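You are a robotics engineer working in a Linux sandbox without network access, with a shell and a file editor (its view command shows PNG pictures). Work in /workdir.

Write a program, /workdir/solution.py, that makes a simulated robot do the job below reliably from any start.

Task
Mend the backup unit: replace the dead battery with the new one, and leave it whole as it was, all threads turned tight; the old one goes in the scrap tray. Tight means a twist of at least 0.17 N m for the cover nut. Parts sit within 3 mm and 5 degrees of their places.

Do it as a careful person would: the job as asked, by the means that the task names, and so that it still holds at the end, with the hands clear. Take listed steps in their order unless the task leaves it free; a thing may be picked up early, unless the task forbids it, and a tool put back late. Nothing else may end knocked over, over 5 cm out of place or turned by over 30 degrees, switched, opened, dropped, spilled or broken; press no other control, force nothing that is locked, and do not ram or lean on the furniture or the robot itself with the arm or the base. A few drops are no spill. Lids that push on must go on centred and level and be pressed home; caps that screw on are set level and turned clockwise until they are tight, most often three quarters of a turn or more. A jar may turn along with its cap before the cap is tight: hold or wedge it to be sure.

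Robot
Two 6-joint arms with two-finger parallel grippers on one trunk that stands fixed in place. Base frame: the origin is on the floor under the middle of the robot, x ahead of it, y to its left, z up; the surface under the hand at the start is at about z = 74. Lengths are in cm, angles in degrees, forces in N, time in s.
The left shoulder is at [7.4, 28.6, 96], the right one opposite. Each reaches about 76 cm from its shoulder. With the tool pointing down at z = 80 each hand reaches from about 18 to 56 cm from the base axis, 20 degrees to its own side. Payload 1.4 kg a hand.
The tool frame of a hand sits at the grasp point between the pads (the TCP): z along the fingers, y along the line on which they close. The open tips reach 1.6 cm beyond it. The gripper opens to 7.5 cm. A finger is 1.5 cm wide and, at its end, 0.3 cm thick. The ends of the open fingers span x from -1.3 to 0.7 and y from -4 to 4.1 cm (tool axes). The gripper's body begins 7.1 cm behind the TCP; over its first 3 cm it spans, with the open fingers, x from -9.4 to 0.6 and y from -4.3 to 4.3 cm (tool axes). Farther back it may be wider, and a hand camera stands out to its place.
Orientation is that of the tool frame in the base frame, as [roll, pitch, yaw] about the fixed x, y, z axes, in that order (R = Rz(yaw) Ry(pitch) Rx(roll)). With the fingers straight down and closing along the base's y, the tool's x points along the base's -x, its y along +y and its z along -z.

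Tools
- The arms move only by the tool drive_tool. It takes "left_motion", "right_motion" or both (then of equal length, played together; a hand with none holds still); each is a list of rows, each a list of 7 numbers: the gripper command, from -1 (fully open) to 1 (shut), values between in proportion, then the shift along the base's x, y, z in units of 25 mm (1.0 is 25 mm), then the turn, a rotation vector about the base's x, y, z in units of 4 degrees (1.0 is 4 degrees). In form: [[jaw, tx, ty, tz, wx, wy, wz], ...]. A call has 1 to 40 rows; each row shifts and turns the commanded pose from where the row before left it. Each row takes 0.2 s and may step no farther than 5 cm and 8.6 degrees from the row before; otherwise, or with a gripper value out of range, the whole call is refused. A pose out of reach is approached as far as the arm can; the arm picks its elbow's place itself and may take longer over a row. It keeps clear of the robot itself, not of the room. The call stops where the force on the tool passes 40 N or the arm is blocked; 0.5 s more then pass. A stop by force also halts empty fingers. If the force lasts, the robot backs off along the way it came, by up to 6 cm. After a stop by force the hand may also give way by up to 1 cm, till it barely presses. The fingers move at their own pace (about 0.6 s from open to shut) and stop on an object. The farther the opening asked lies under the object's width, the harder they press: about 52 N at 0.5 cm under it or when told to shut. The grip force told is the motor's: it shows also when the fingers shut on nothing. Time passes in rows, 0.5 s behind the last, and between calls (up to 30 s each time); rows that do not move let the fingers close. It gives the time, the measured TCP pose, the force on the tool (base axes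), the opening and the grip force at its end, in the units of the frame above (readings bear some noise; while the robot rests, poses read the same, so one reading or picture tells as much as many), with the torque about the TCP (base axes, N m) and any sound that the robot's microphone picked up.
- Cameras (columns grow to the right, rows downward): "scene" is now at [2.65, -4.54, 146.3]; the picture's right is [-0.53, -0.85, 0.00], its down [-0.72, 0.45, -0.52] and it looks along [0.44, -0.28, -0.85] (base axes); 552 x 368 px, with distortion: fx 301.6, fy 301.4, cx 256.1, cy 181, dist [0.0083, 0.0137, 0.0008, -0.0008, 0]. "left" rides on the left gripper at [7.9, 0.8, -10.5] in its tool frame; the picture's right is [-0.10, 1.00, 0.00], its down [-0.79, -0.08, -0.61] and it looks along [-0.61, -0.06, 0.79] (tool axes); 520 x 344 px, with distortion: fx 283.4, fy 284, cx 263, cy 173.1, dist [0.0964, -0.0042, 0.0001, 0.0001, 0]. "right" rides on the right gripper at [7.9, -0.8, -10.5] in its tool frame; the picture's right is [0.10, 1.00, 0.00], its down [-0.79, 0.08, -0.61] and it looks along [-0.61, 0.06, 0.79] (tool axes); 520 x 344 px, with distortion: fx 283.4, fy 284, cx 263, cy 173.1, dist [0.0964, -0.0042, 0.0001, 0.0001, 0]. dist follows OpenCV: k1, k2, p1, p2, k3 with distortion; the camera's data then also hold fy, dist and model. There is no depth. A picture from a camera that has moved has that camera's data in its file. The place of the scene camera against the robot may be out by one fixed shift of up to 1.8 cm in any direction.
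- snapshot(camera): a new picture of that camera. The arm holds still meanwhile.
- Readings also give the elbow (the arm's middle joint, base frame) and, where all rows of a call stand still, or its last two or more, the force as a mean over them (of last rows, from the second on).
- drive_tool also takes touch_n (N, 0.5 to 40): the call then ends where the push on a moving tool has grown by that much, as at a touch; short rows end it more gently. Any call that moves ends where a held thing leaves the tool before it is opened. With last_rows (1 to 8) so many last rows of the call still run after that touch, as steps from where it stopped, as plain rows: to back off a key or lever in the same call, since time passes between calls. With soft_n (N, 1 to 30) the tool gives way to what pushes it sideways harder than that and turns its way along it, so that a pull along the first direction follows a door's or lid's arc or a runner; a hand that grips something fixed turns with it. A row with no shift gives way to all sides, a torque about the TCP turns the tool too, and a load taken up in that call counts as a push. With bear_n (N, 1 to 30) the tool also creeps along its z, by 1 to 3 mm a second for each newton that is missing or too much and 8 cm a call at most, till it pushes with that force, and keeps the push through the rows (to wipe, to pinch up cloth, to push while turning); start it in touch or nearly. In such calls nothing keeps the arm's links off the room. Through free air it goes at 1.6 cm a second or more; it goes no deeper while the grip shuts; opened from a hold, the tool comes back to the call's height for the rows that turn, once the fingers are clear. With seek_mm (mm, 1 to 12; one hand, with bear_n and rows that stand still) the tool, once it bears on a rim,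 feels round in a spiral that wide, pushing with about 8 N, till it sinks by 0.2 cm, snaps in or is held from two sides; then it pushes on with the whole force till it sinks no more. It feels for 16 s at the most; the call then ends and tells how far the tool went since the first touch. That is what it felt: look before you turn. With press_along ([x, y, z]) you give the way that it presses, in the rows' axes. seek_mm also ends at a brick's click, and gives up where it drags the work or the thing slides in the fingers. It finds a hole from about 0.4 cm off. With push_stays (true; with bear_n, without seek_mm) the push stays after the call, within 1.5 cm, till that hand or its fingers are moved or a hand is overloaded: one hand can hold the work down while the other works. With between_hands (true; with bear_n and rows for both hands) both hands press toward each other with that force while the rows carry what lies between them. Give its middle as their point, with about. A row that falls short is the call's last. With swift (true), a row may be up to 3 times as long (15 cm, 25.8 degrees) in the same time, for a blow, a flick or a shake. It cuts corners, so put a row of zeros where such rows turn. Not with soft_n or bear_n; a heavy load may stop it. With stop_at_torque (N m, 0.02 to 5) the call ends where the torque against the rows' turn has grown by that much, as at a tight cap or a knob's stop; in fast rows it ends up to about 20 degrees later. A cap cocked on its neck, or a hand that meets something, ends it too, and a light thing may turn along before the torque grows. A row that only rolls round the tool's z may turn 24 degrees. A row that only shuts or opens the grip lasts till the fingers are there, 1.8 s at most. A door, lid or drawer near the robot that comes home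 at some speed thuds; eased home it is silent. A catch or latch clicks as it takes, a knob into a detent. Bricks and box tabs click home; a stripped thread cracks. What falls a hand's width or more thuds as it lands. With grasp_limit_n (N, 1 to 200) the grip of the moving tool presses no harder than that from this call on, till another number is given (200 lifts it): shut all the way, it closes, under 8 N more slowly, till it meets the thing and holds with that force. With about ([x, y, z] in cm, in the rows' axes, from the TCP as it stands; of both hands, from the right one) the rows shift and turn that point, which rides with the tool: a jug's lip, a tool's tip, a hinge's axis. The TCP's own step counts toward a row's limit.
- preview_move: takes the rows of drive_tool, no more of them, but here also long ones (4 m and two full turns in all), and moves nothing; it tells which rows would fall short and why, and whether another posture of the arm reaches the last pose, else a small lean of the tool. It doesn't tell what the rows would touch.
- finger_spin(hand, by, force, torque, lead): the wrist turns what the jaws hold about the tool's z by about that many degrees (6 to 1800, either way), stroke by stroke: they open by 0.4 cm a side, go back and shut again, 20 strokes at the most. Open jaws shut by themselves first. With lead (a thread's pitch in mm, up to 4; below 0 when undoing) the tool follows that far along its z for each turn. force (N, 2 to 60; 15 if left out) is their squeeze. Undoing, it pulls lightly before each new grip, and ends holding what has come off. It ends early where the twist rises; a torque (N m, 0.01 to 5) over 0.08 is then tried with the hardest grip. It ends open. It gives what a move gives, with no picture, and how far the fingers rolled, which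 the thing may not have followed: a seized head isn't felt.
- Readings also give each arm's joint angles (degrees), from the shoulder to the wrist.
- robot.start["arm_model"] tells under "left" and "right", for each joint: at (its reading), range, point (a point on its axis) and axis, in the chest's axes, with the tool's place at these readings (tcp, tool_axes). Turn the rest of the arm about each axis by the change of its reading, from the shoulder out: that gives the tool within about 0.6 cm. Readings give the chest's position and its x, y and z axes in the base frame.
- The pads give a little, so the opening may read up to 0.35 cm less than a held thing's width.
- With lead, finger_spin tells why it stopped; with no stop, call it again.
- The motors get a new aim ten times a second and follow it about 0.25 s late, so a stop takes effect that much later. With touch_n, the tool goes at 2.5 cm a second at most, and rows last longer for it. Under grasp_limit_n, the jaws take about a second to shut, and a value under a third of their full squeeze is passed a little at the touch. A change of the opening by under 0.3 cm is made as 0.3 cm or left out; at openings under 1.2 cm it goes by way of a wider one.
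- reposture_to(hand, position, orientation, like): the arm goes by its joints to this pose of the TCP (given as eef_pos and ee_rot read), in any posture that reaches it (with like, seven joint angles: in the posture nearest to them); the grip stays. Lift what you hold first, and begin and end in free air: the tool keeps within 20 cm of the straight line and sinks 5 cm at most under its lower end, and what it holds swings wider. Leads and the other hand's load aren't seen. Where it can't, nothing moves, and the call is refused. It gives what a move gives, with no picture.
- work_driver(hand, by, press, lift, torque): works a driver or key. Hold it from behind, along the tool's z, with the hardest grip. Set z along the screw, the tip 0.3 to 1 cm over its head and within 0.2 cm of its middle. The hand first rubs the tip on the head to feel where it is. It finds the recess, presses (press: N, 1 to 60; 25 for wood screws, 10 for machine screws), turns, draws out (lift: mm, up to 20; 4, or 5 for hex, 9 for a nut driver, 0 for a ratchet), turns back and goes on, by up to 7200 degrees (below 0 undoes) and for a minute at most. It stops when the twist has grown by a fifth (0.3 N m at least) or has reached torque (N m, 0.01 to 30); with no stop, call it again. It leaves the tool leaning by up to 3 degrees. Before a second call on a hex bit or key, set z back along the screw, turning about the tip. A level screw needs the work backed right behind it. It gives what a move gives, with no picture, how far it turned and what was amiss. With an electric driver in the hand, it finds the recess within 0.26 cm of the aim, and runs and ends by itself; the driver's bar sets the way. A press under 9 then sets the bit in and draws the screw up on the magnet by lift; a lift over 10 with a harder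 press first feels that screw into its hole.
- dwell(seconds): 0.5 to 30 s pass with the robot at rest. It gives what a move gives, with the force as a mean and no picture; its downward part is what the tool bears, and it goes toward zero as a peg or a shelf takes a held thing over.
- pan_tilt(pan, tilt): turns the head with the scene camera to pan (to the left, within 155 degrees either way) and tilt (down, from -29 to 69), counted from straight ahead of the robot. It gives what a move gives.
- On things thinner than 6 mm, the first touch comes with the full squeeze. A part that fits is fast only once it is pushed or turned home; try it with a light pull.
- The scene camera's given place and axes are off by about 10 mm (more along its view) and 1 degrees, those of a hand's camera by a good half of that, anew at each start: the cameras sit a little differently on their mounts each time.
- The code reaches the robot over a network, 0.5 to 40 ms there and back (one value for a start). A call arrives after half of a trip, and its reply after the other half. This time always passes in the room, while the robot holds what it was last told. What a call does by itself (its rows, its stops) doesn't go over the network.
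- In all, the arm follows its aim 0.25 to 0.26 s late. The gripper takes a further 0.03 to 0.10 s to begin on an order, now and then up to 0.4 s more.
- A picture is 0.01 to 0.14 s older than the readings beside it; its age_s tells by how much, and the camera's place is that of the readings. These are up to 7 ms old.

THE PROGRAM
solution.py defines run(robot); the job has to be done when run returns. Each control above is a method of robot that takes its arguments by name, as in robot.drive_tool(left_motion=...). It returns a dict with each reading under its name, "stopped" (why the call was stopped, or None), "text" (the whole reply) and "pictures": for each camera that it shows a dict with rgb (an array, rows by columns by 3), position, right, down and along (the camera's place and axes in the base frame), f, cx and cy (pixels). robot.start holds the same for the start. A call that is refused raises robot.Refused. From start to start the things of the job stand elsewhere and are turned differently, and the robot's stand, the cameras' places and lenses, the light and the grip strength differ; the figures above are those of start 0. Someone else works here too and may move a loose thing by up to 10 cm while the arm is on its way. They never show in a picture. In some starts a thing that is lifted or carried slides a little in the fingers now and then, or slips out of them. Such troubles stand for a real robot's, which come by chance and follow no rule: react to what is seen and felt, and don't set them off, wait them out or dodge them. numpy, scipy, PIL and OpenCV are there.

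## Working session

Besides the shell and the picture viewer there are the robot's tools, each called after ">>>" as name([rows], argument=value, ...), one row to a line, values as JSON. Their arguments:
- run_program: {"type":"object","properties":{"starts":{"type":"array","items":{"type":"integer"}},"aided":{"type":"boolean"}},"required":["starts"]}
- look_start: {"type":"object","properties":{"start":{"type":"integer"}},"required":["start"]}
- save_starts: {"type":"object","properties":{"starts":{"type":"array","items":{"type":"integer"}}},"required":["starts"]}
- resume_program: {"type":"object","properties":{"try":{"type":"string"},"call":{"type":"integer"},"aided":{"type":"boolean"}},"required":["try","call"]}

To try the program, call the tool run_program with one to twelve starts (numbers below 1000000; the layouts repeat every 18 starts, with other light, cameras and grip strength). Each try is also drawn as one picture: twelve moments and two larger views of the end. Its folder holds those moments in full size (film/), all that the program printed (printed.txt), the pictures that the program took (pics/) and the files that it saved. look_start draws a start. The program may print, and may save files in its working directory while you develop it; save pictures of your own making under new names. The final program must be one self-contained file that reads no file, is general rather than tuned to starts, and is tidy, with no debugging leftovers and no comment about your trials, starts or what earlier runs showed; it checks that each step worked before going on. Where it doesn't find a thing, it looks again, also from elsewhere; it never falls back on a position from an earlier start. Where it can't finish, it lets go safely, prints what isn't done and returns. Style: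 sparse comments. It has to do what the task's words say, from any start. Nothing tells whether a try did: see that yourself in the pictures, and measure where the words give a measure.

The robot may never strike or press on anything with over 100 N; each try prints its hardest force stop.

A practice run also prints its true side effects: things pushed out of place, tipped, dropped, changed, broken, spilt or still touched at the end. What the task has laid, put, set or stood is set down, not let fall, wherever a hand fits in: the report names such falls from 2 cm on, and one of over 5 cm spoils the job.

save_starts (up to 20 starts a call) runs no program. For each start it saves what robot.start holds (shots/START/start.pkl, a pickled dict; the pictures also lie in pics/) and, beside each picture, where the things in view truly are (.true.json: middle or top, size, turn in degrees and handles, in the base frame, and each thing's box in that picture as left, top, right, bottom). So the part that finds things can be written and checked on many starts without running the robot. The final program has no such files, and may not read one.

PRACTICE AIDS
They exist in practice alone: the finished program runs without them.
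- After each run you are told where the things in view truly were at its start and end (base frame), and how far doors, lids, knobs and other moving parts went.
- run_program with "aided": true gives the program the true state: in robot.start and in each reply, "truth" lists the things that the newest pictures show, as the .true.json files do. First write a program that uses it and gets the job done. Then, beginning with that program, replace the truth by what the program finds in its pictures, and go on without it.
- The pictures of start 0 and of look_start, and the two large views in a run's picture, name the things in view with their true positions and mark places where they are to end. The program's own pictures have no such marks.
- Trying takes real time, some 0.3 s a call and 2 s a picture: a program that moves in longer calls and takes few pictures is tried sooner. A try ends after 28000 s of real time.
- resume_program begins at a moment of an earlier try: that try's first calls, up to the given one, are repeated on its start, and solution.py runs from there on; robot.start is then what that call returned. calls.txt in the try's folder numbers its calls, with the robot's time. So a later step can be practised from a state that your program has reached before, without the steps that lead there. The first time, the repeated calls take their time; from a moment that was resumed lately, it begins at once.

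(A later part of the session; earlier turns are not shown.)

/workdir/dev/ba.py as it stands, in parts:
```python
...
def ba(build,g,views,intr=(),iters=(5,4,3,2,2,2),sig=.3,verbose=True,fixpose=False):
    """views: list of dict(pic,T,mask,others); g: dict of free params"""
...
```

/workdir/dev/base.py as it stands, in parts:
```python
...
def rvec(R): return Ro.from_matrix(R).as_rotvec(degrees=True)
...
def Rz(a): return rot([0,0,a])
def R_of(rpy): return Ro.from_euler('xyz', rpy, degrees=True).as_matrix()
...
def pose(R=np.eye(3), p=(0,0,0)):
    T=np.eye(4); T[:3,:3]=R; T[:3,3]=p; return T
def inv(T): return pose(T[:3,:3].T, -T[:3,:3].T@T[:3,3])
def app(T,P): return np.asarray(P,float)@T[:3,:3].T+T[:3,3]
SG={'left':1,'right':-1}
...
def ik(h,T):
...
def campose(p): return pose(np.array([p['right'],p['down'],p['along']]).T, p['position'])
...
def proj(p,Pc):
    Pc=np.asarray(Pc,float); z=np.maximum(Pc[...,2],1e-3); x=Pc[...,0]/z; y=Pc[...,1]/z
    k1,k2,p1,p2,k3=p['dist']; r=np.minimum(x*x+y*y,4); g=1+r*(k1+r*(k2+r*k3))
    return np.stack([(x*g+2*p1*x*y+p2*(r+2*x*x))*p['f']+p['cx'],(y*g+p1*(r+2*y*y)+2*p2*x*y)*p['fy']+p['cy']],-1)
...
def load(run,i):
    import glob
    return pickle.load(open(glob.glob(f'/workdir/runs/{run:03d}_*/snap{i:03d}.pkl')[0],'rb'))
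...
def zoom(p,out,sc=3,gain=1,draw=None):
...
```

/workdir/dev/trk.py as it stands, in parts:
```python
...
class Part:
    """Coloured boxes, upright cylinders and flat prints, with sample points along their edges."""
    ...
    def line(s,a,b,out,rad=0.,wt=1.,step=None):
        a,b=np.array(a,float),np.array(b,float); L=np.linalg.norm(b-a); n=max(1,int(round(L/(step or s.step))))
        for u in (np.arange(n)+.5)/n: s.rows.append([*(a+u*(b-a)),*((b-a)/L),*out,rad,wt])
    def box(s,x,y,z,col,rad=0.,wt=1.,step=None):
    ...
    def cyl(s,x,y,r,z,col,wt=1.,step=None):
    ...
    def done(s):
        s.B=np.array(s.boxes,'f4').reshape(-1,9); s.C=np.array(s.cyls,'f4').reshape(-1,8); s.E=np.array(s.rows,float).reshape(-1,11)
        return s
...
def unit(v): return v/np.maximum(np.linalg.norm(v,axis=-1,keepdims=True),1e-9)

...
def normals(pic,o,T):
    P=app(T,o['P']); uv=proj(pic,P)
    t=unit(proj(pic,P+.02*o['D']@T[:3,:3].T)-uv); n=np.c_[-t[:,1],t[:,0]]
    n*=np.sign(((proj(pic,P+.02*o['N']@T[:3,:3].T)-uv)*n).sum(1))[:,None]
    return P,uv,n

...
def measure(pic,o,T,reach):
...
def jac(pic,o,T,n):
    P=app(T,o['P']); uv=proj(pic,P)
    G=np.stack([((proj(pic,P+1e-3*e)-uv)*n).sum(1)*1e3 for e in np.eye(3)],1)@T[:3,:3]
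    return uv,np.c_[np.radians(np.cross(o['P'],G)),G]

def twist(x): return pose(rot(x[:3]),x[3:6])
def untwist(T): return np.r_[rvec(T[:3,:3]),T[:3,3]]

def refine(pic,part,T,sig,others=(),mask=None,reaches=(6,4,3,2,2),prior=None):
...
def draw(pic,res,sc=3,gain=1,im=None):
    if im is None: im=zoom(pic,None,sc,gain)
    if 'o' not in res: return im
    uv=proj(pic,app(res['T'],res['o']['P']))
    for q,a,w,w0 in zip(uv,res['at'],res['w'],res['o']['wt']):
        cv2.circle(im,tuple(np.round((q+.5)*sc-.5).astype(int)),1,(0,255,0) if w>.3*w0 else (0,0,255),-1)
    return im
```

View /workdir/tmp/a.png

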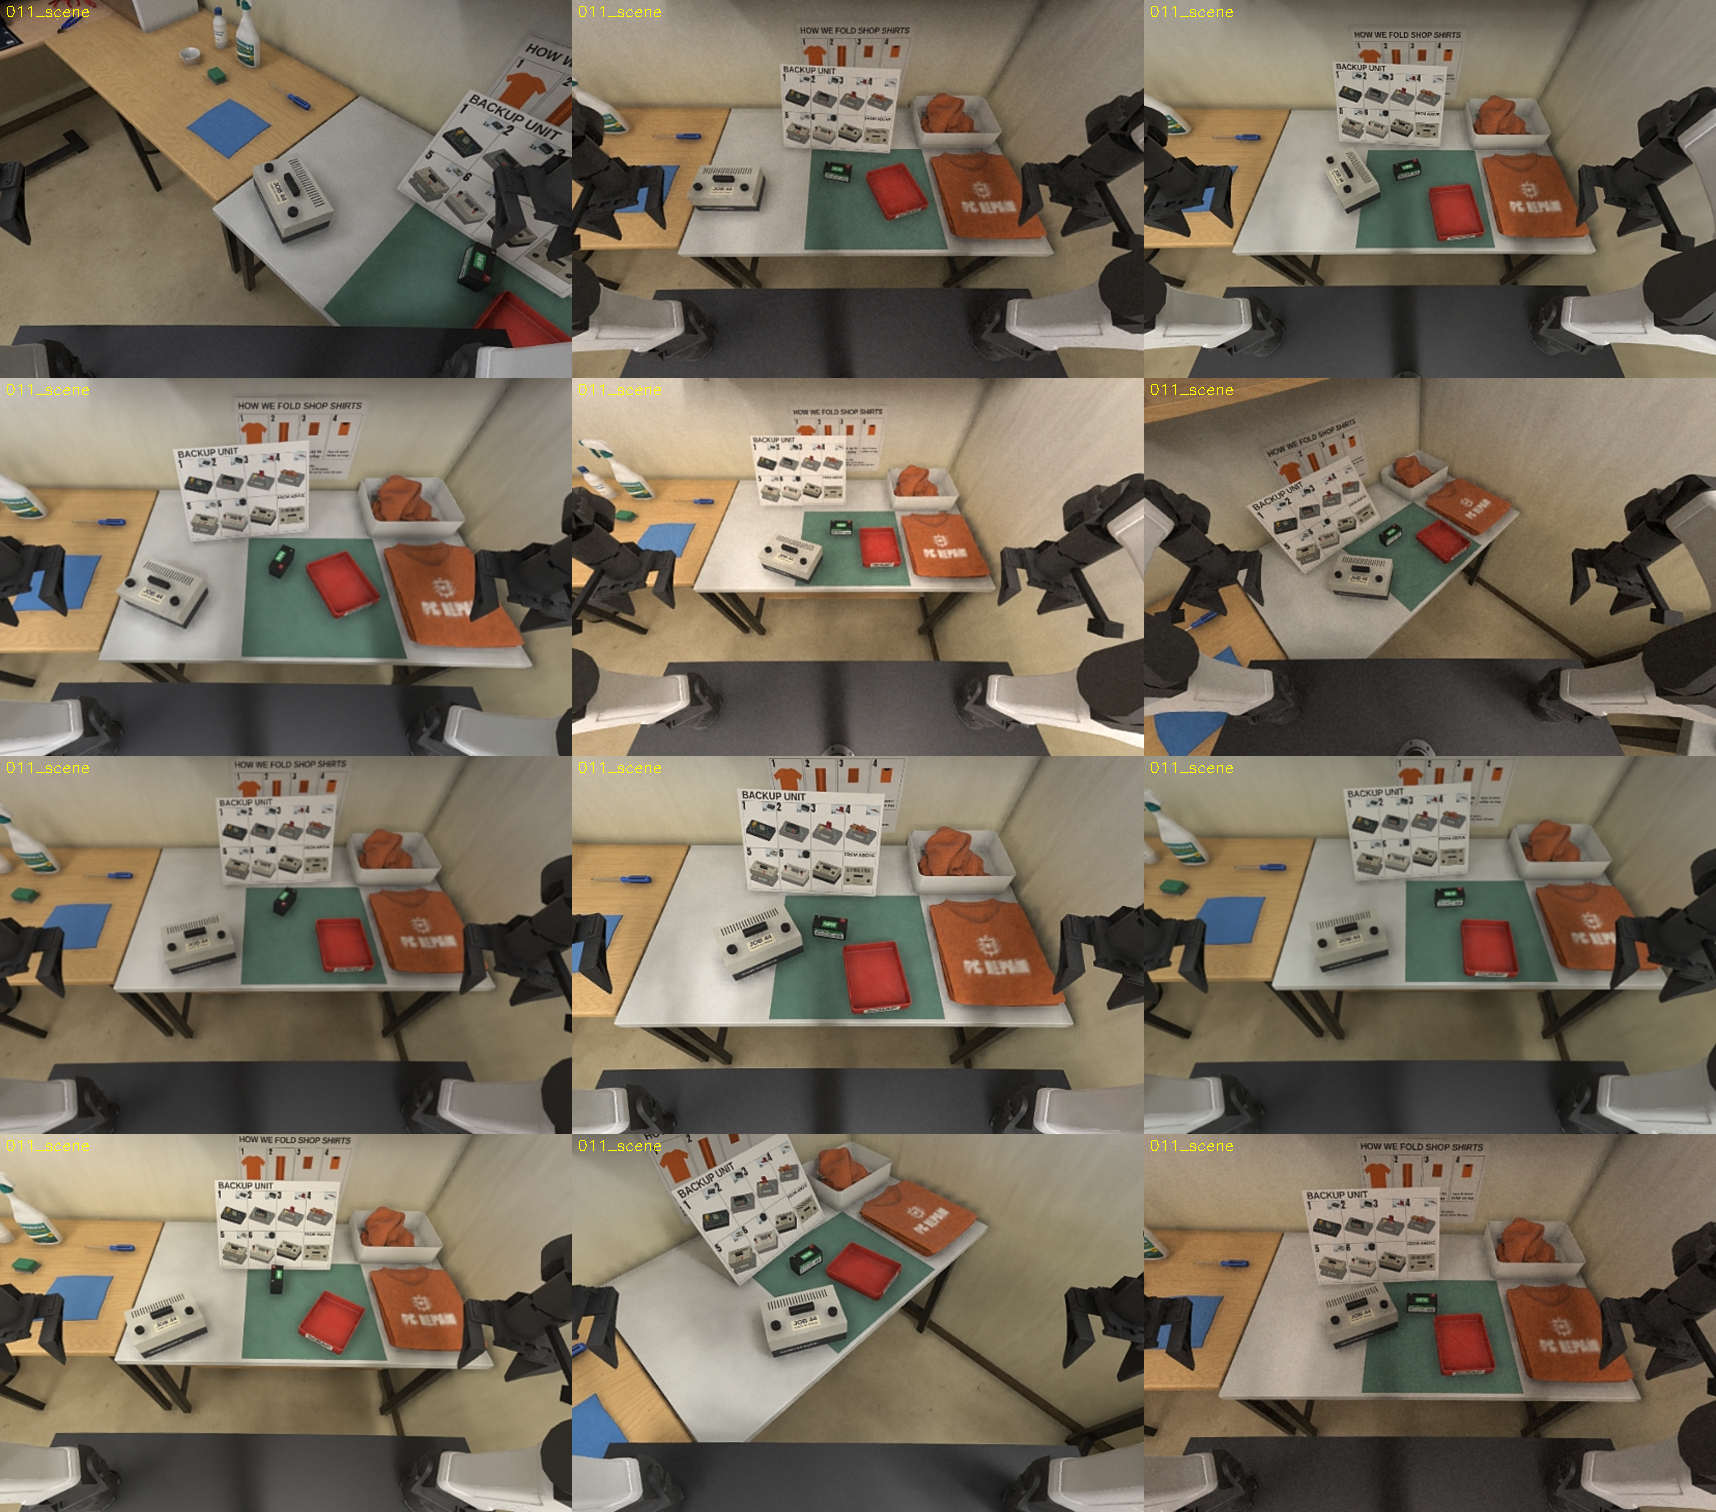

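```bash
cd /workdir; cat > dev/fing.py <<'E'
from trk import *
# side -1 / +1; chains run so that the dark side is to the right (in the picture)
V0={-1:[[-3.5,.1,-6.5],[-1.9,.1,-1.5],[-.97,.09,1.54],[.08,.11,1.6],[.04,.39,1.73],[.1,.9,-1.14],[.64,2.29,-5.71],[.57,2.38,-6.56],[-1.5,2.38,-6.56]],
     1:[[-3.5,.1,-6.5],[-1.9,.1,-1.5],[-.97,.09,1.54],[.08,.11,1.6],[.04,.39,1.73],[.1,.9,-1.14],[.5,2.2,-5.3],[.08,2.58,-7.26],[-1.5,2.58,-7.26]]}
def finger_points(V,width):
    P=[];D=[];N=[];I=[]
    for side in (-1,1):
        v=np.array(V[side],float); v=v*[1,side,1]+[0,side*width/2,0]
        for i,(a,b) in enumerate(zip(v[:-1],v[1:])):
            n=COUNT[i]
            for u in (np.arange(n)+.5)/n:
                P.append(a+u*(b-a)); D.append(unit(b-a)); I.append((side,i,u))
    return np.array(P),np.array(D),np.array(I)
COUNT=[16,12,5,2,12,20,6,6]
def finger_outline(pic,V,width,T):
    P,D,I=finger_points(V,width)
    eye=inv(T)[:3,3]
    N=unit(np.cross(P-eye,D))*I[:,:1]
    uv=proj(pic,app(T,P)); h,w=pic['rgb'].shape[:2]
    # hidden by the rack
    ra=proj(pic,app(T,[[.45,-6,-6.9],[.45,6,-6.9]])); lim=np.interp(uv[:,0],ra[:,0],ra[:,1])-4
    keep=(uv[:,0]>3)&(uv[:,0]<w-4)&(uv[:,1]<h-4)&((uv[:,1]<lim)|(I[:,1]>4))
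    keep&=(I[:,1]>2)|(eye[1]*I[:,0]<width/2-.3)
    return dict(P=P[keep],D=D[keep],N=N[keep],step=np.ones((keep.sum(),3))/3**.5,wt=np.ones(keep.sum()),I=I[keep])
def mount(pic_r,h):
    return inv(pose(R_of(pic_r[h+'_ee_rot']),pic_r[h+'_eef_pos']))
def fit_mount(views,V,T,T0,reaches,W=np.diag(1/np.array([.6,.6,.6,.6,.6,.6])**2)*.1):
    for reach in reaches:
        ms=[]
        for p,w in views:
            o=finger_outline(p,V,w,T); ms.append((p,o,*measure(p,o,T,reach)))
        for it in range(3):
            Ad=np.eye(6); c=inv(T)[:3,3]
            # prior on the camera's own pose
            Ad[3:,:3]=np.radians(np.array([np.cross(e,c) for e in np.eye(3)]).T)
            H=Ad.T@W@Ad; b=-H@untwist(inv(T0)@T); good=0; tot=0
            for p,o,at,n,wt in ms:
                uv,J=jac(p,o,T,n); r=((at-uv)*n).sum(1); w=wt/(1+(r/(.3*reach))**2)**2
                H=H+J.T@(J*w[:,None]); b=b+J.T@(w*r); good+=(wt*(np.abs(r)<1)).sum(); tot+=len(r)
            T=T@twist(np.linalg.solve(H,b))
    return T,good/tot,H
E
cat > tmp/g.py <<'E'
import sys; sys.path.insert(0,'dev')
from fing import *
e=load(5,0); p=e['pic']; C0=mount(e['r'],'left')@campose(p); C=C0@twist([-0.06,0.28,0.97,0.58,0.55,-0.67])
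ims=[]
for i in (0,2):
    e=load(5,i); p=e['pic']; o=finger_outline(p,V0,e['r']['left_width'],inv(C)); im=zoom(p,None,2,1.5)
    P,uv,n=normals(p,o,inv(C))
    for a,b in zip(uv,n): cv2.line(im,tuple((a*2).astype(int)),tuple((a*2+b*8).astype(int)),(0,0,255))
    ims.append(im)
cv2.imwrite('tmp/a.png',np.hstack(ims))
E
python3 tmp/g.py
```

```text
(no output)
```

View /workdir/tmp/a.png

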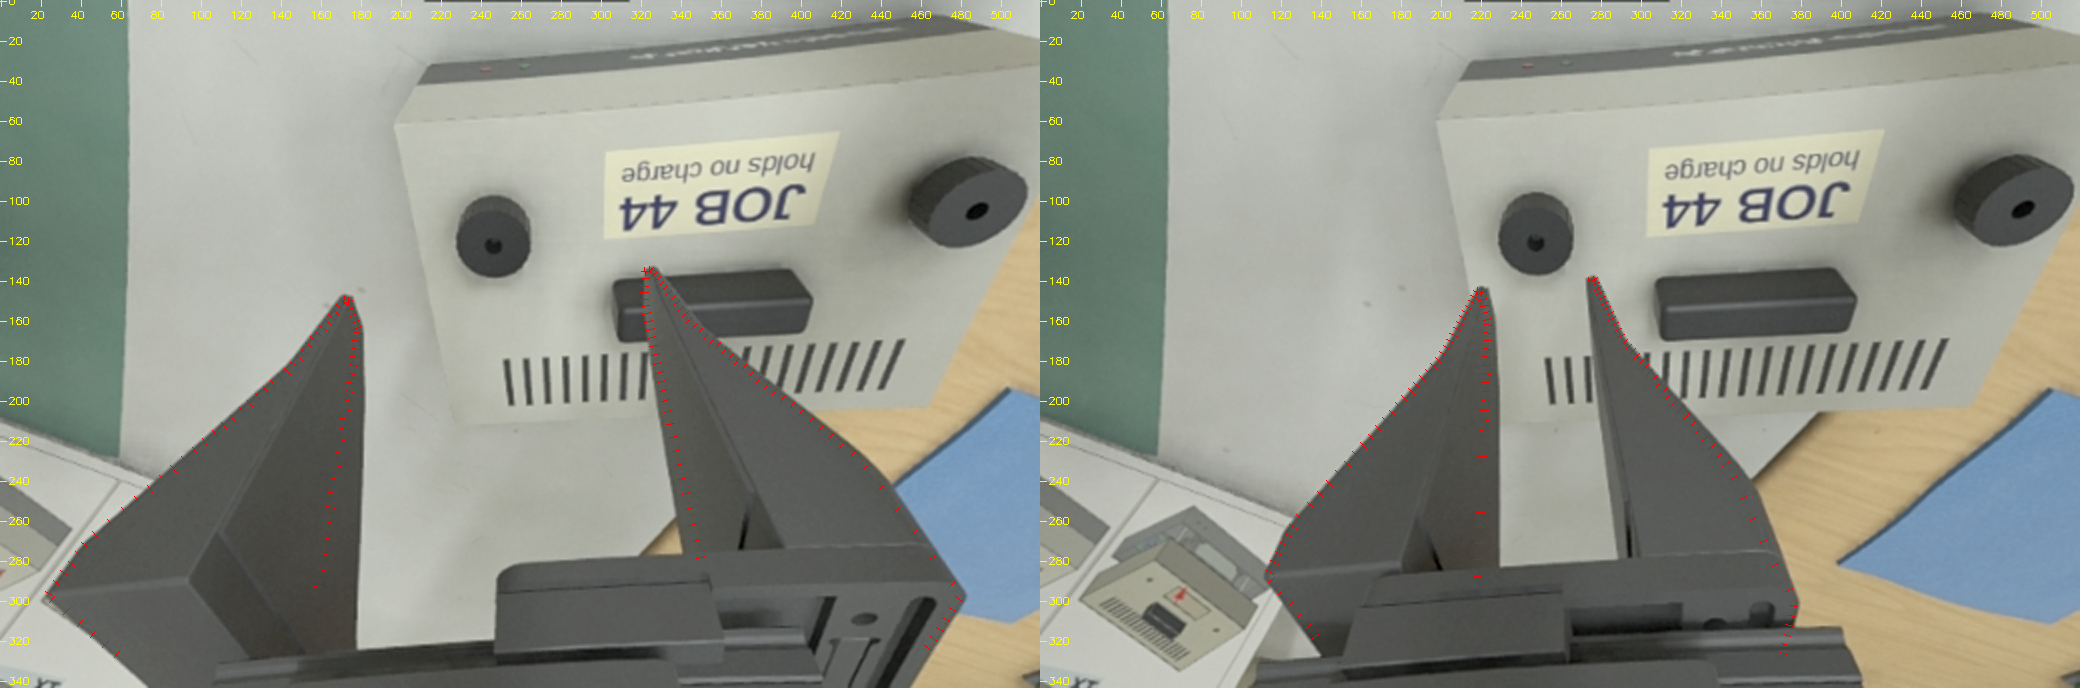

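```bash
cd /workdir; sed -i 's/N=unit(np.cross(P-eye,D))\*I\[:,:1\]/N=-unit(np.cross(P-eye,D))*I[:,:1]/; s/\[-3.5,.1,-6.5\],\[-1.9,.1,-1.5\]/[-6.,.1,-4],[-2.3,.1,0.2]/g' dev/fing.py
cat >> dev/trk.py <<'E'

def scores(pic,o,Ts,gap,most=250):
    """How well each of the poses Ts puts the outline on steps of the expected kind."""
    key=('blur',gap)
    if key not in pic: pic[key]=cv2.GaussianBlur(np.sqrt(pic['rgb'].astype('f4')+10),(0,0),gap/2)
    _,_,n=normals(pic,o,Ts[0]); k=np.linspace(0,len(n)-1,min(most,len(n))).astype(int); n=n[k]
    uv=proj(pic,np.einsum('tij,nj->tni',Ts[:,:3,:3],o['P'][k])+Ts[:,None,:3,3])
    a,b=(cv2.remap(pic[key],*np.moveaxis((uv+s*gap*n).astype('f4'),2,0),cv2.INTER_LINEAR,borderMode=cv2.BORDER_REPLICATE) for s in (1,-1))
    known=np.abs(o['step'][k]).sum(1)>0
    g=np.where(known,((a-b)*o['step'][k]).sum(2),.5*np.linalg.norm(a-b,axis=2))
    return (np.tanh(g/2.5)*o['wt'][k]).sum(1)/o['wt'][k].sum()
E
cat > tmp/g.py <<'E'
import sys; sys.path.insert(0,'dev')
from fing import *
import glob, copy
sets=[]
for s in range(18):
    d=pickle.load(open(f'shots/{s}/start.pkl','rb'))
    for h in SG:
        p=d['pictures'][h]; T0=inv(mount(d,h)@campose(p)); views=[(p,d[h+'_width'])]
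        for f in sorted(glob.glob(f'runs/006_start{s}/snap*.pkl')):
            e=pickle.load(open(f,'rb'))
            if e['cam']==h: views.append((e['pic'],e['r'][h+'_width']))
        if s==4 and h=='left': views+=[(load(5,i)['pic'],load(5,i)['r']['left_width']) for i in (1,2)]
        sets.append(dict(s=s,h=h,views=views,T0=T0))
V=copy.deepcopy(V0)
def coarse(S):
    g=np.arange(-1.75,1.8,.25); Ts=np.array([S['T0']]+[S['T0']@pose(p=[a,b,c]) for a in g for b in g for c in g])
    sc=sum(scores(p,finger_outline(p,V,w,S['T0']),Ts,4) for p,w in S['views'])
    S['T']=Ts[sc.argmax()]
for S in sets:
    coarse(S); S['T'],S['fit'],_=fit_mount(S['views'],V,S['T'],S['T0'],(10,8,6,4))
def step(reach,sets):
    nv=9*3*2; H=np.eye(nv)*3; b=np.zeros(nv); back=[]; tot=tw=0
    for S in sets:
        T=S['T']; Ad=np.eye(6); c=inv(T)[:3,3]; Ad[3:,:3]=np.radians(np.array([np.cross(e,c) for e in np.eye(3)]).T)
        A=Ad.T@Ad/.36*.1; a=-A@untwist(inv(S['T0'])@T); B=np.zeros((6,nv))
        for p,wd in S['views']:
            o=finger_outline(p,V,wd,T); at,n,wt=measure(p,o,T,reach); uv,J=jac(p,o,T,n); r=((at-uv)*n).sum(1); w=wt/(1+(r/(.3*reach))**2)**(1 if reach>2 else 2)
            Jg=np.zeros((len(r),nv))
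            for k,(side,i,u) in enumerate(o['I']):
                j=(9*(side>0)+int(i))*3; g=J[k,3:]*[1,side,1]; Jg[k,j:j+3]=g*(1-u); Jg[k,j+3:j+6]=g*u
            A=A+J.T@(J*w[:,None]); a=a+J.T@(w*r); B+=J.T@(Jg*w[:,None]); H+=Jg.T@(Jg*w[:,None]); b+=Jg.T@(w*r); tot+=(w*r*r).sum(); tw+=w.sum()
        Ai=np.linalg.inv(A); H-=B.T@Ai@B; b-=B.T@Ai@a; back.append((Ai,B,a))
    x=np.linalg.solve(H,b)
    for S,(Ai,B,a) in zip(sets,back): S['T']=S['T']@twist(Ai@(a-B@x))
    for side in (-1,1): V[side]=np.array(V[side])+x.reshape(2,9,3)[int(side>0)]
    print(reach,np.sqrt(tot/tw),tw)
for r in (12,10,8,6,5): step(r,sets)
for S in sets:
    coarse(S); S['T'],S['fit'],_=fit_mount(S['views'],V,S['T'],S['T0'],(10,8,6,4))
for r in (4,3,3,3,2,2,2,2,2,2,2,2): step(r,sets)
print(V[-1]);print(V[1]); pickle.dump(V,open('tmp/V.pkl','wb'))
E=[]
for S in sets:
    S['T'],S['fit'],H=fit_mount(S['views'],V,S['T'],S['T0'],(3,2,2))
    T1,_,_=fit_mount(S['views'][:1],V,S['T'],S['T0'],(3,2,2))
    d=inv(S['T'])@S['T0']; e=np.r_[rvec(d[:3,:3]),inv(S['T'])[:3,3]-inv(S['T0'])[:3,3]]; E.append(e)
    print(S['s'],S['h'][0],len(S['views']),'%.2f'%S['fit'],e, untwist(inv(T1)@S['T']))
print(np.mean(E,0),np.std(E,0))
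ims=[]
for S in sets[2:4]:
    for p,w in S['views'][::2]:
        o=finger_outline(p,V,w,S['T']); at,n,wt=measure(p,o,S['T'],2); r=((at-proj(p,app(S['T'],o['P'])))*n).sum(1)
        ims.append(draw(p,dict(T=S['T'],o=o,at=at,w=wt*(abs(r)<.5)),2,1.4)[200:])
cv2.imwrite('tmp/a.png',np.vstack([np.hstack(ims[:2]),np.hstack(ims[2:])]))
E
time python3 tmp/g.py
```

```text
12 1.3804986409478401 10345.322909950104
10 0.8122250217678514 10960.915218379667
8 0.637047232669902 10904.346416725375
6 0.5051151509335604 10703.341156324836
5 0.44198837340897396 10547.203736516563
4 0.36466260195159117 10407.861078982283
3 0.29551411468130706 10113.289533592088
3 0.28238419394005504 10174.557241185828
3 0.2759483589124962 10210.001293632453
2 0.17389846091359115 8957.975286599352
2 0.1601732283150174 9179.819049532149
2 0.1549739438051867 9252.374270463039
2 0.15253633176175607 9287.402187290216
2 0.1517365715277855 9296.852165553359
2 0.1507731660288617 9305.868768126853
2 0.15063930701192427 9303.18877398747
2 0.15035180533422682 9308.159779032527
[[-5.7   0.3  -4.26]
 [-1.75  0.04  0.08]
 [-0.47  0.04  1.5 ]
 [ 0.54  0.05  1.52]
 [ 0.61  0.3   1.53]
 [ 0.62  0.78 -1.22]
 [ 0.66  2.31 -5.05]
 [ 0.77  2.42 -6.31]
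 [-1.52  2.49 -6.26]]
[[-5.73  0.25 -4.27]
 [-1.76 -0.03  0.12]
 [-0.51 -0.03  1.52]
 [ 0.53 -0.02  1.53]
 [ 0.59  0.23  1.56]
 [ 0.6   0.74 -1.21]
 [ 0.62  2.34 -5.04]
 [ 0.29  2.55 -6.9 ]
 [-1.51  2.53 -6.91]]
0 l 3 0.84 [ 0.29  0.05  0.15 -0.01 -0.36 -0.06] [ 0.01  0.01  0.03 -0.    0.    0.  ]
0 r 3 0.89 [ 0.82  0.17 -0.07 -0.07 -0.42  0.8 ] [-0.06 -0.02 -0.12 -0.01 -0.01  0.01]
1 l 3 0.85 [ 0.17 -0.03  0.    0.71  0.2   0.39] [ 0.08  0.01  0.13 -0.01  0.01  0.01]
1 r 3 0.84 [-0.05  0.3  -0.44  0.3   0.49 -0.25] [ 0.01 -0.01  0.04 -0.01  0.    0.01]
2 l 3 0.84 [-0.59  0.27  0.44 -0.17  0.28 -0.72] [ 0.01 -0.05  0.   -0.    0.   -0.  ]
2 r 3 0.78 [-0.27 -0.03  0.24 -0.62  0.42  0.23] [-0.08 -0.   -0.12 -0.   -0.01  0.  ]
3 l 3 0.88 [-0.17 -0.78  0.34 -0.46 -0.37  0.23] [ 0.    0.01  0.02  0.    0.   -0.01]
3 r 3 0.72 [-0.31  0.31  0.21 -0.8   0.18 -0.17] [-0.07  0.01 -0.09 -0.   -0.    0.  ]
4 l 3 0.88 [-0.3   0.12  0.2   0.01  0.56 -0.58] [ 0.06  0.01  0.09 -0.    0.    0.  ]
4 r 1 0.96 [-0.24 -0.2   0.21 -0.17 -0.14  1.05] [0.   0.   0.01 0.   0.   0.  ]
5 l 3 0.87 [ 0.38  0.07  0.23  0.12  0.21 -0.15] [-0.01 -0.03  0.03 -0.01  0.    0.  ]
5 r 3 0.85 [0.51 0.16 0.14 0.02 0.14 0.46] [-0.    0.01 -0.03 -0.   -0.    0.  ]
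6 l 1 0.94 [-0.52  0.28 -0.45 -0.41 -0.43  0.42] [-0.    0.   -0.01 -0.   -0.    0.  ]
6 r 1 0.76 [-0.04  0.4   0.4   0.39 -0.1  -0.41] [-0.01 -0.   -0.01 -0.   -0.   -0.  ]
7 l 3 0.83 [-0.05 -0.36  0.44  0.55  0.52 -0.14] [ 0.   -0.01  0.01 -0.01  0.    0.  ]
7 r 3 0.73 [ 0.6  -0.3  -0.38  0.4   0.03 -0.24] [-0.03  0.03 -0.01 -0.01  0.    0.01]
8 l 3 0.82 [-0.26  0.16 -0.24  0.62 -0.16 -1.18] [ 0.01  0.01  0.03 -0.    0.   -0.  ]
8 r 3 0.70 [-0.39  0.03  0.59  0.95  0.1  -1.08] [-0.07 -0.02 -0.12 -0.01 -0.01  0.  ]
9 l 1 0.87 [ 0.43 -0.09  0.94 -0.68  0.11  0.1 ] [ 0.    0.01  0.    0.   -0.    0.  ]
9 r 1 0.86 [-0.1  -0.14 -0.11 -0.27 -0.08  0.71] [-0.   -0.   -0.01 -0.   -0.    0.  ]
10 l 3 0.92 [ 0.77  0.57  0.14  0.01 -0.21  0.01] [-0.01 -0.07  0.06  0.    0.01 -0.01]
10 r 3 0.77 [ 0.31  0.15 -0.03  0.52 -0.14 -0.42] [-0.09 -0.03 -0.09 -0.   -0.    0.01]
11 l 3 0.89 [ 0.04 -0.68 -0.07 -0.09  0.18  0.14] [ 0.03 -0.    0.06 -0.    0.   -0.  ]
11 r 3 0.73 [ 0.47  0.28  0.65  0.51 -0.59 -0.78] [-0.09 -0.02 -0.11 -0.   -0.   -0.  ]
12 l 1 0.91 [ 0.37 -0.13 -0.04 -0.13 -0.55  0.64] [-0.  0.  0.  0. -0.  0.]
12 r 1 0.63 [-0.11  0.11 -0.41 -0.   -0.23  0.14] [-0.    0.   -0.01  0.   -0.   -0.  ]
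13 l 1 0.91 [ 0.47  0.34 -0.23 -0.55  0.17  0.69] [-0.   -0.01 -0.01 -0.   -0.    0.  ]
13 r 1 0.82 [ 0.28  0.27  0.47 -0.94 -0.12  1.03] [-0.   -0.   -0.01 -0.   -0.    0.  ]
14 l 3 0.84 [ 0.43 -0.12 -0.01 -0.12 -0.29 -0.09] [ 0.04 -0.03  0.07 -0.01  0.    0.  ]
14 r 3 0.80 [ 0.44 -0.71  0.14  0.04 -0.35  0.09] [-0.01  0.03 -0.04 -0.   -0.    0.01]
15 l 3 0.84 [-0.26  0.16  0.33 -0.76  0.06  0.49] [ 0.01  0.02  0.03 -0.    0.    0.  ]
15 r 3 0.73 [-0.26  0.06 -0.15  0.28 -0.14 -0.84] [-0.04  0.01  0.01 -0.    0.    0.01]
16 l 1 0.87 [-0.08 -0.16 -0.06  0.03  0.15 -0.17] [-0.   -0.   -0.01  0.   -0.   -0.  ]
16 r 1 0.87 [ 0.53 -0.32  0.79 -0.4   0.51  0.24] [-0.  0. -0.  0. -0. -0.]
17 l 3 0.88 [-0.15  0.03 -0.09  0.92  0.41 -0.36] [ 0.05  0.04  0.11 -0.    0.    0.  ]
17 r 3 0.75 [-0.4  -0.3  -0.19 -0.15  0.09 -0.56] [-0.03  0.03 -0.07 -0.01 -0.    0.02]
[ 0.08 -0.    0.11 -0.01  0.   -0.01] [0.37 0.31 0.34 0.47 0.31 0.55]
real	0m26.719s
user	0m25.688s
sys	0m1.697s
```

View /workdir/tmp/a.png

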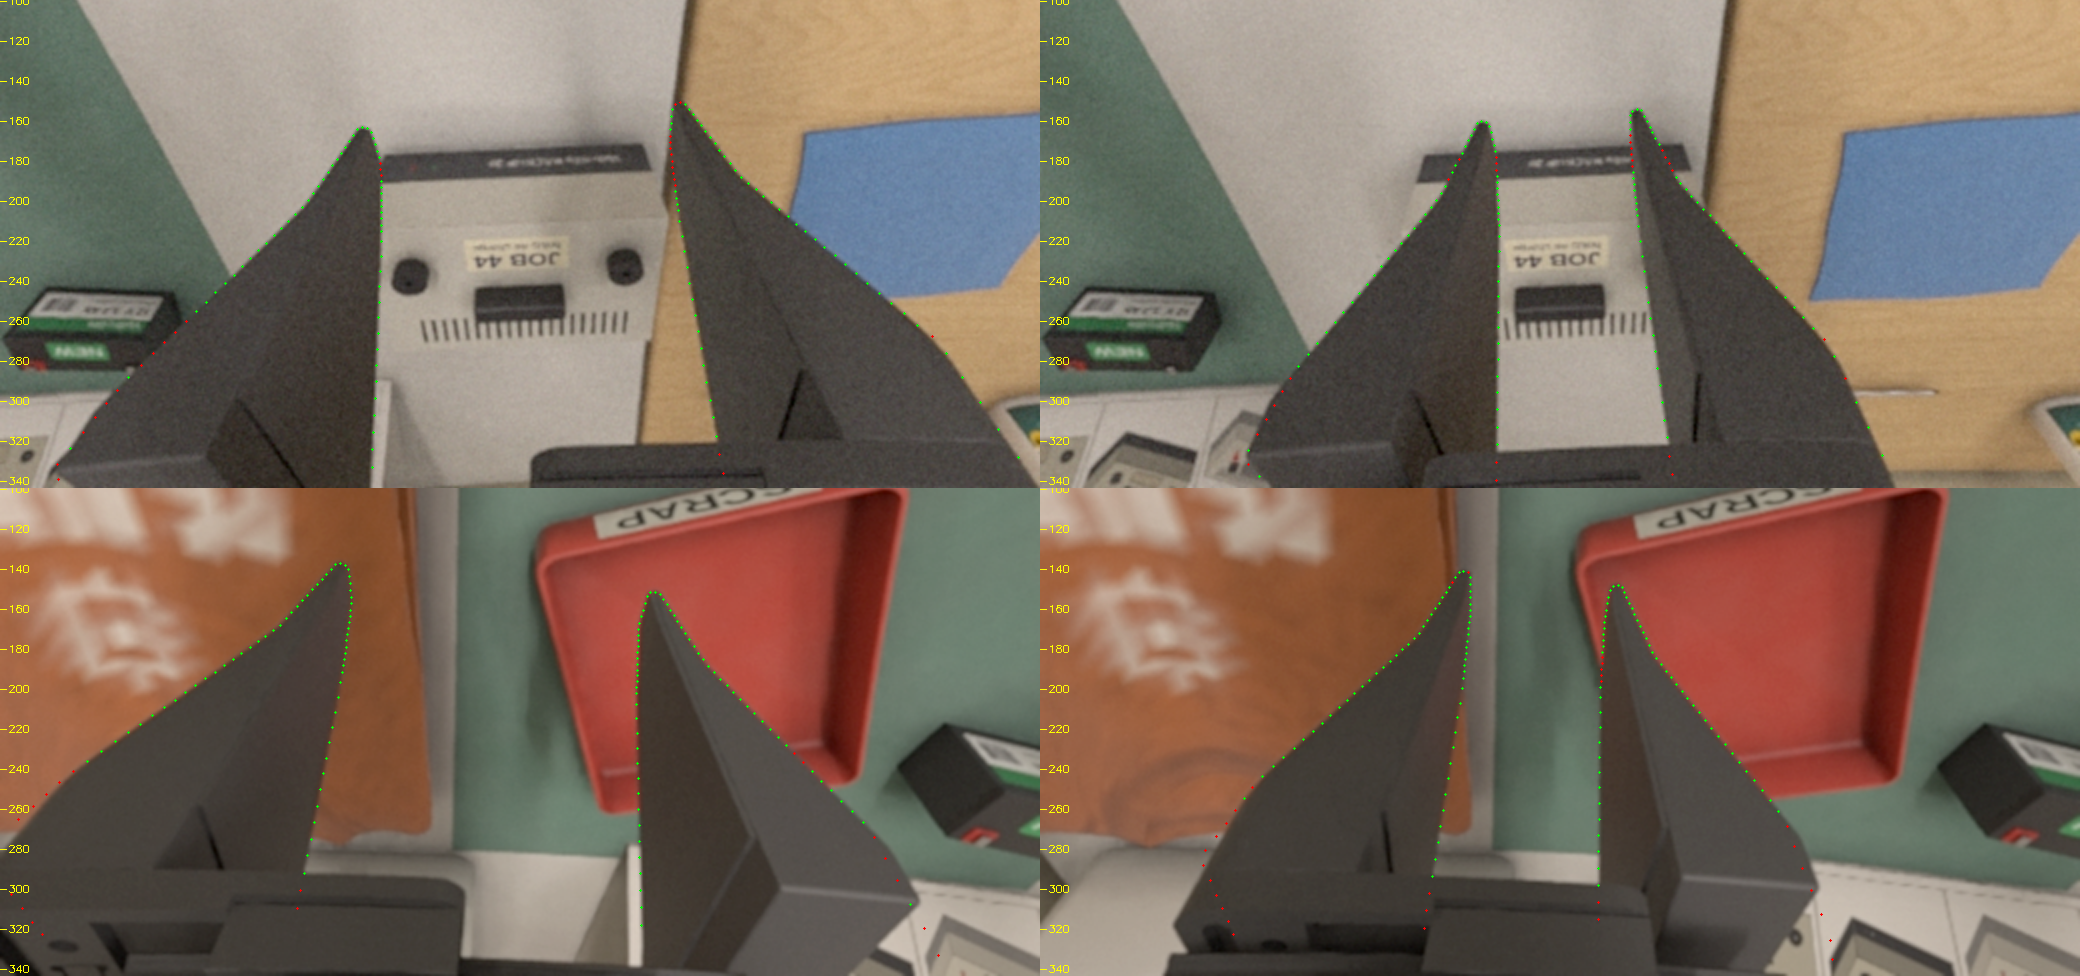

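```bash
cd /workdir; cat > dev/fing.py <<'E'
from trk import *
FINGER=np.array([[-5.72,.275,-4.22],[-1.755,.005,.15],[-.49,.005,1.56],[.535,.015,1.575],[.60,.265,1.595],[.61,.76,-1.165],[.64,2.325,-4.995],[.7,2.55,-6.4],[.3,2.6,-7.3],[-3,2.6,-7.3]])
def finger(side,width): return FINGER*[1,side,1]+[0,side*width/2,0]
def finger_outline(pic,width,T):
    eye=inv(T)[:3,3]; P=[];D=[];N=[]
    for side in (-1,1):
        v=finger(side,width)
        for i,(n,lo,hi) in enumerate([(14,.25,1),(12,0,1),(5,0,1),(2,0,1),(12,0,1),(18,0,.85)]):
            if i<3 and eye[1]*side>width/2-.3: continue
            q=v[i]+(lo+(hi-lo)*(np.arange(n)+.5)/n)[:,None]*(v[i+1]-v[i]); d=np.tile(unit(v[i+1]-v[i]),(n,1))
            P.append(q); D.append(d); N.append(-side*unit(np.cross(q-eye,d)))
    P=np.vstack(P)
    return dict(P=P,D=np.vstack(D),N=np.vstack(N),step=np.ones((len(P),3))/3**.5,wt=np.ones(len(P)))
def fit_mount(pic,width,T0):
    g=np.arange(-1.75,1.8,.25); Ts=np.array([T0]+[T0@pose(p=[a,b,c]) for a in g for b in g for c in g])
    T=Ts[scores(pic,finger_outline(pic,width,T0),Ts,4).argmax()]
    for reach in (10,8,6,4,3,2,2):
        o=finger_outline(pic,width,T); at,n,wt=measure(pic,o,T,reach)
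        for it in range(3):
            H=np.diag([.7,.7,.7,.1,.1,.1]); b=-H@untwist(inv(T0)@T)
            uv,J=jac(pic,o,T,n); r=((at-uv)*n).sum(1); w=wt/(1+(r/(.3*reach))**2)**2
            T=T@twist(np.linalg.solve(H+J.T@(J*w[:,None]),b+J.T@(w*r)))
    return T,(wt*(np.abs(r)<1)).mean()
def finger_mask(pic,width,T):
    m=np.zeros(pic['rgb'].shape[:2],'u1')
    for side in (-1,1):
        v=np.vstack([finger(side,width),[[-7,side*width/2,-6],[.6,side*width/2,-6.5]]])
        cv2.fillPoly(m,[np.round(proj(pic,app(T,v[:-1]))).astype('i4')],1)
        cv2.fillPoly(m,[np.round(proj(pic,app(T,v[[3,4,5,6,7,11]]))).astype('i4')],1)
    cv2.fillPoly(m,[np.round(proj(pic,app(T,[[.6,-6.5,-6.7],[.6,0,-6.7],[.6,6.5,-6.7],[0,5,-9.5],[0,-5,-9.5]]))).astype('i4')],1)
    return cv2.dilate(m,np.ones((7,7),'u1'))>0
def given_mount(r,h,p): return inv(campose(p))@pose(R_of(r[h+'_ee_rot']),r[h+'_eef_pos'])
E
cat > dev/models.py <<'E'
from trk import *
BEIGE=(170,172,152); BLACK=(38,38,38); CREAM=(218,215,170); GREY=(70,70,70); STEEL=(150,150,150)
def cover(g={}):
    g={**dict(x0=-8.0,pitch=.802,w=.28,y0=2.827,y1=5.42,lx=3.51,ly0=-5.3,ly1=-2.29,hx=3.1,hy=.6,hz=11,h0=8.8,rad=.2,top=8.8,X=10,Y=6.5,zc=4),**g}
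    p=Part(.4); t=g['top']
    p.box((-g['X'],g['X']),(-g['Y'],g['Y']),(g['zc'],t),BEIGE)
    for i in range(20):
        x=g['x0']+g['pitch']*i; p.box((x,x+g['w']),(g['y0'],g['y1']),(t,t+.01),BLACK,step=.6)
    p.box((-g['lx'],g['lx']),(g['ly0'],g['ly1']),(t,t+.01),CREAM)
    p.box((-g['hx'],g['hx']),(-g['hy'],g['hy']),(g['h0'],g['hz']),BLACK,rad=g['rad'],step=.25)
    return p
def closed(g={}):
    p=cover(g); g={**dict(nx=7.2,ny=-3.1,nr=1.21,nz=10.35,n0=9.1,z0=0.3,zc=4,CX=10,CY=6.5),**g}
    p.box((-g['CX'],g['CX']),(-g['CY'],g['CY']),(g['z0'],g['zc']),GREY)
    for sx in (-1,1): p.cyl(sx*g['nx'],g['ny'],g['nr'],(g['n0'],g['nz']),BLACK,step=.2)
    return p.done()
E
cat > tmp/g2.py <<'E'
import sys; sys.path.insert(0,'dev')
from ba import *
from fing import *
e=load(5,0); Tm,fit=fit_mount(e['pic'],e['r']['left_width'],given_mount(e['r'],'left',e['pic'])); print(fit,inv(Tm)[:3,3])
U=pose(Rz(-62),[41.5,34.4,74])
V=[dict(pic=p,T=T,r=load(4,i)['r']) for i,(p,T) in enumerate(pickle.load(open('tmp/cov.pkl','rb')))]
M=closed()
for i in range(10):
    e=load(5,i); r=e['r']; p=e['pic']; T0=Tm@inv(pose(R_of(r['left_ee_rot']),r['left_eef_pos']))@U
    mask=finger_mask(p,r['left_width'],Tm)
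    T=max((refine(p,M,T0@pose(p=[dx,dy,0]),[3,3,3,1,1,1],mask=mask,reaches=(10,6,4,3,2,2)) for dx in (-.4,0,.4) for dy in (-.4,0,.4)),key=lambda r:r['fit'])['T']
    V.append(dict(pic=p,T=T,r=r))
for v in V: v['mask']=finger_mask(v['pic'],v['r']['left_width'],Tm)
g=dict(x0=-8.0,pitch=.8,w=.27,y0=2.83,y1=5.4,lx=3.51,ly0=-5.3,ly1=-2.29,hx=3.1,hy=.7,hz=11,h0=8.8,ny=-3.1,nr=1.2,nz=10.35,n0=9.1,z0=.3,zc=4,nx=7.2)
g2,I=ba(closed,g,V,iters=(5,4,4,3,3,2,2,2),verbose=False)
M=closed(g2)
for v in V:
    r=refine(v['pic'],M,v['T'],[3,3,3,1,1,1],mask=v['mask']); v['res']=r
    Tt=U@inv(r['T'])@Tm; Tr=pose(R_of(v['r']['left_ee_rot']),v['r']['left_eef_pos'])
    print('%.2f'%r['fit'],ik('left',Tr),'dq',ik('left',Tt)-ik('left',Tr),'dp',Tt[:3,3]-Tr[:3,3],'dR',rvec(Tt[:3,:3]@Tr[:3,:3].T))
ims=[draw(v['pic'],v['res'],2) for v in (V[2],V[-1])]
ims[1][cv2.resize(V[-1]['mask'].astype('u1'),None,fx=2,fy=2)>0,0]=150
cv2.imwrite('tmp/a.png',np.hstack(ims))
E
python3 tmp/g2.py
```

```text
0.8223183899728186 [  8.02   1.42 -10.95]
x0=-8.001(0.002), pitch=0.801(0.000), w=0.281(0.002), y0=2.825(0.002), y1=5.418(0.002), lx=3.509(0.001), ly0=-5.296(0.002), ly1=-2.284(0.002), hx=3.161(0.002), hy=0.772(0.001), hz=10.956(0.002), h0=8.860(0.003), ny=-3.094(0.001), nr=1.209(0.001), nz=10.359(0.003), n0=9.227(0.003), z0=0.550(0.011), zc=4.009(0.006), nx=7.211(0.001)
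0.93 [-8.28 17.82 95.43 66.96 90.64 -8.58] dq [-0.53 -0.32  0.12 -0.   -1.19 -0.1 ] dp [-0.04 -0.06  0.1 ] dR [-1.14 -0.38  0.44]
0.92 [-7.68 25.4  92.41 62.4  89.93 -7.58] dq [-0.51 -0.22 -0.01  0.07 -1.17 -0.18] dp [-0.   -0.03  0.12] dR [-1.13 -0.32  0.33]
0.93 [ -9.88   2.52 124.73  33.52  86.72  -9.04] dq [-0.19 -0.29  0.23 -0.04 -1.06  0.  ] dp [-0.05 -0.22  0.04] dR [-0.97 -0.27 -0.16]
0.96 [-9.19 22.4  95.94 60.21 89.92 30.5 ] dq [-0.45 -0.25  0.03 -0.02 -1.22 -0.14] dp [ 0.04 -0.08  0.17] dR [-1.16 -0.44  0.27]
0.96 [-10.19  22.33  97.52  60.62  89.86  69.41] dq [-0.19 -0.21 -0.01  0.01 -1.09 -0.14] dp [ 0.06 -0.19  0.2 ] dR [-1.04 -0.4   0.06]
0.96 [-10.1   20.21 100.34  59.95  89.95  95.2 ] dq [-0.39 -0.17 -0.04  0.11 -1.27 -0.19] dp [ 0.03 -0.13  0.21] dR [-1.23 -0.32  0.21]
0.96 [-24.97  29.47  89.65  70.79  67.8   63.63] dq [-0.35 -0.38  0.33 -0.58 -1.46 -0.29] dp [ 0.2  -0.06  0.3 ] dR [-1.03 -1.3   0.33]
0.94 [ -5.28  25.85  92.79  62.49  90.28 -45.07] dq [-0.56 -0.23  0.08 -0.04 -1.35 -0.11] dp [-0.02 -0.05  0.02] dR [-1.33 -0.32  0.48]
0.91 [ -4.45  22.24  97.05  60.52  90.12 -84.35] dq [-0.5  -0.32  0.18 -0.13 -1.21 -0.05] dp [-0.04 -0.04  0.02] dR [-1.18 -0.37  0.44]
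0.91 [  -4.06   21.35   97.98   60.52   89.76 -104.06] dq [-0.51 -0.21  0.01  0.03 -1.11 -0.06] dp [-0.02  0.    0.04] dR [-1.1  -0.26  0.45]
0.94 [ 11.8   24.28  97.03  63.   113.74 -77.84] dq [-0.44  0.11 -0.39  0.16 -1.   -0.02] dp [ 0.04  0.02 -0.09] dR [-1.    0.08  0.5 ]
0.96 [ 1.8  29.   86.78 64.38 90.26 31.41] dq [-0.55 -0.21  0.03  0.02 -0.91 -0.15] dp [0.02 0.09 0.14] dR [-0.91 -0.13  0.4 ]
0.97 [ 1.79 29.06 86.8  64.3  90.26 31.69] dq [-0.52 -0.12 -0.16  0.14 -0.91 -0.21] dp [0.05 0.08 0.17] dR [-0.91 -0.11  0.31]
0.97 [ 1.8  29.26 86.56 64.33 90.26 31.6 ] dq [-0.52 -0.13 -0.14  0.12 -0.9  -0.12] dp [0.05 0.07 0.17] dR [-0.91 -0.13  0.4 ]
0.97 [ 1.82 29.28 86.51 64.37 90.26 31.62] dq [-0.54 -0.17 -0.08  0.06 -0.92 -0.15] dp [0.05 0.08 0.17] dR [-0.92 -0.16  0.39]
0.97 [ 1.76 31.76 88.95 58.73 90.23 31.65] dq [-0.47 -0.18 -0.08  0.06 -0.92 -0.18] dp [0.06 0.04 0.18] dR [-0.92 -0.19  0.28]
0.98 [ 1.63 31.86 92.04 55.46 89.92 31.72] dq [-0.34 -0.17 -0.12  0.08 -0.91 -0.22] dp [ 0.07 -0.03  0.19] dR [-0.91 -0.19  0.11]
0.98 [ 1.62 32.19 91.99 55.91 89.95 31.62] dq [-0.34 -0.1  -0.09 -0.05 -0.92 -0.11] dp [ 0.1  -0.05  0.12] dR [-0.93 -0.21  0.23]
0.98 [ 1.6  32.19 91.8  56.21 89.76 31.6 ] dq [-0.32 -0.09 -0.13 -0.06 -0.88 -0.09] dp [ 0.12 -0.05  0.13] dR [-0.89 -0.26  0.24]
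0.97 [ 1.66 32.16 91.37 56.62 89.67 31.76] dq [-0.39 -0.05 -0.18  0.08 -0.97 -0.14] dp [ 0.09 -0.03  0.14] dR [-0.98 -0.13  0.25]
0.91 [ -1.65  23.66 107.83  53.8   86.97 110.26] dq [-0.14 -0.28 -0.01  0.32 -1.06 -0.41] dp [-0.07 -0.23  0.26] dR [-1.09 -0.03 -0.16]
```

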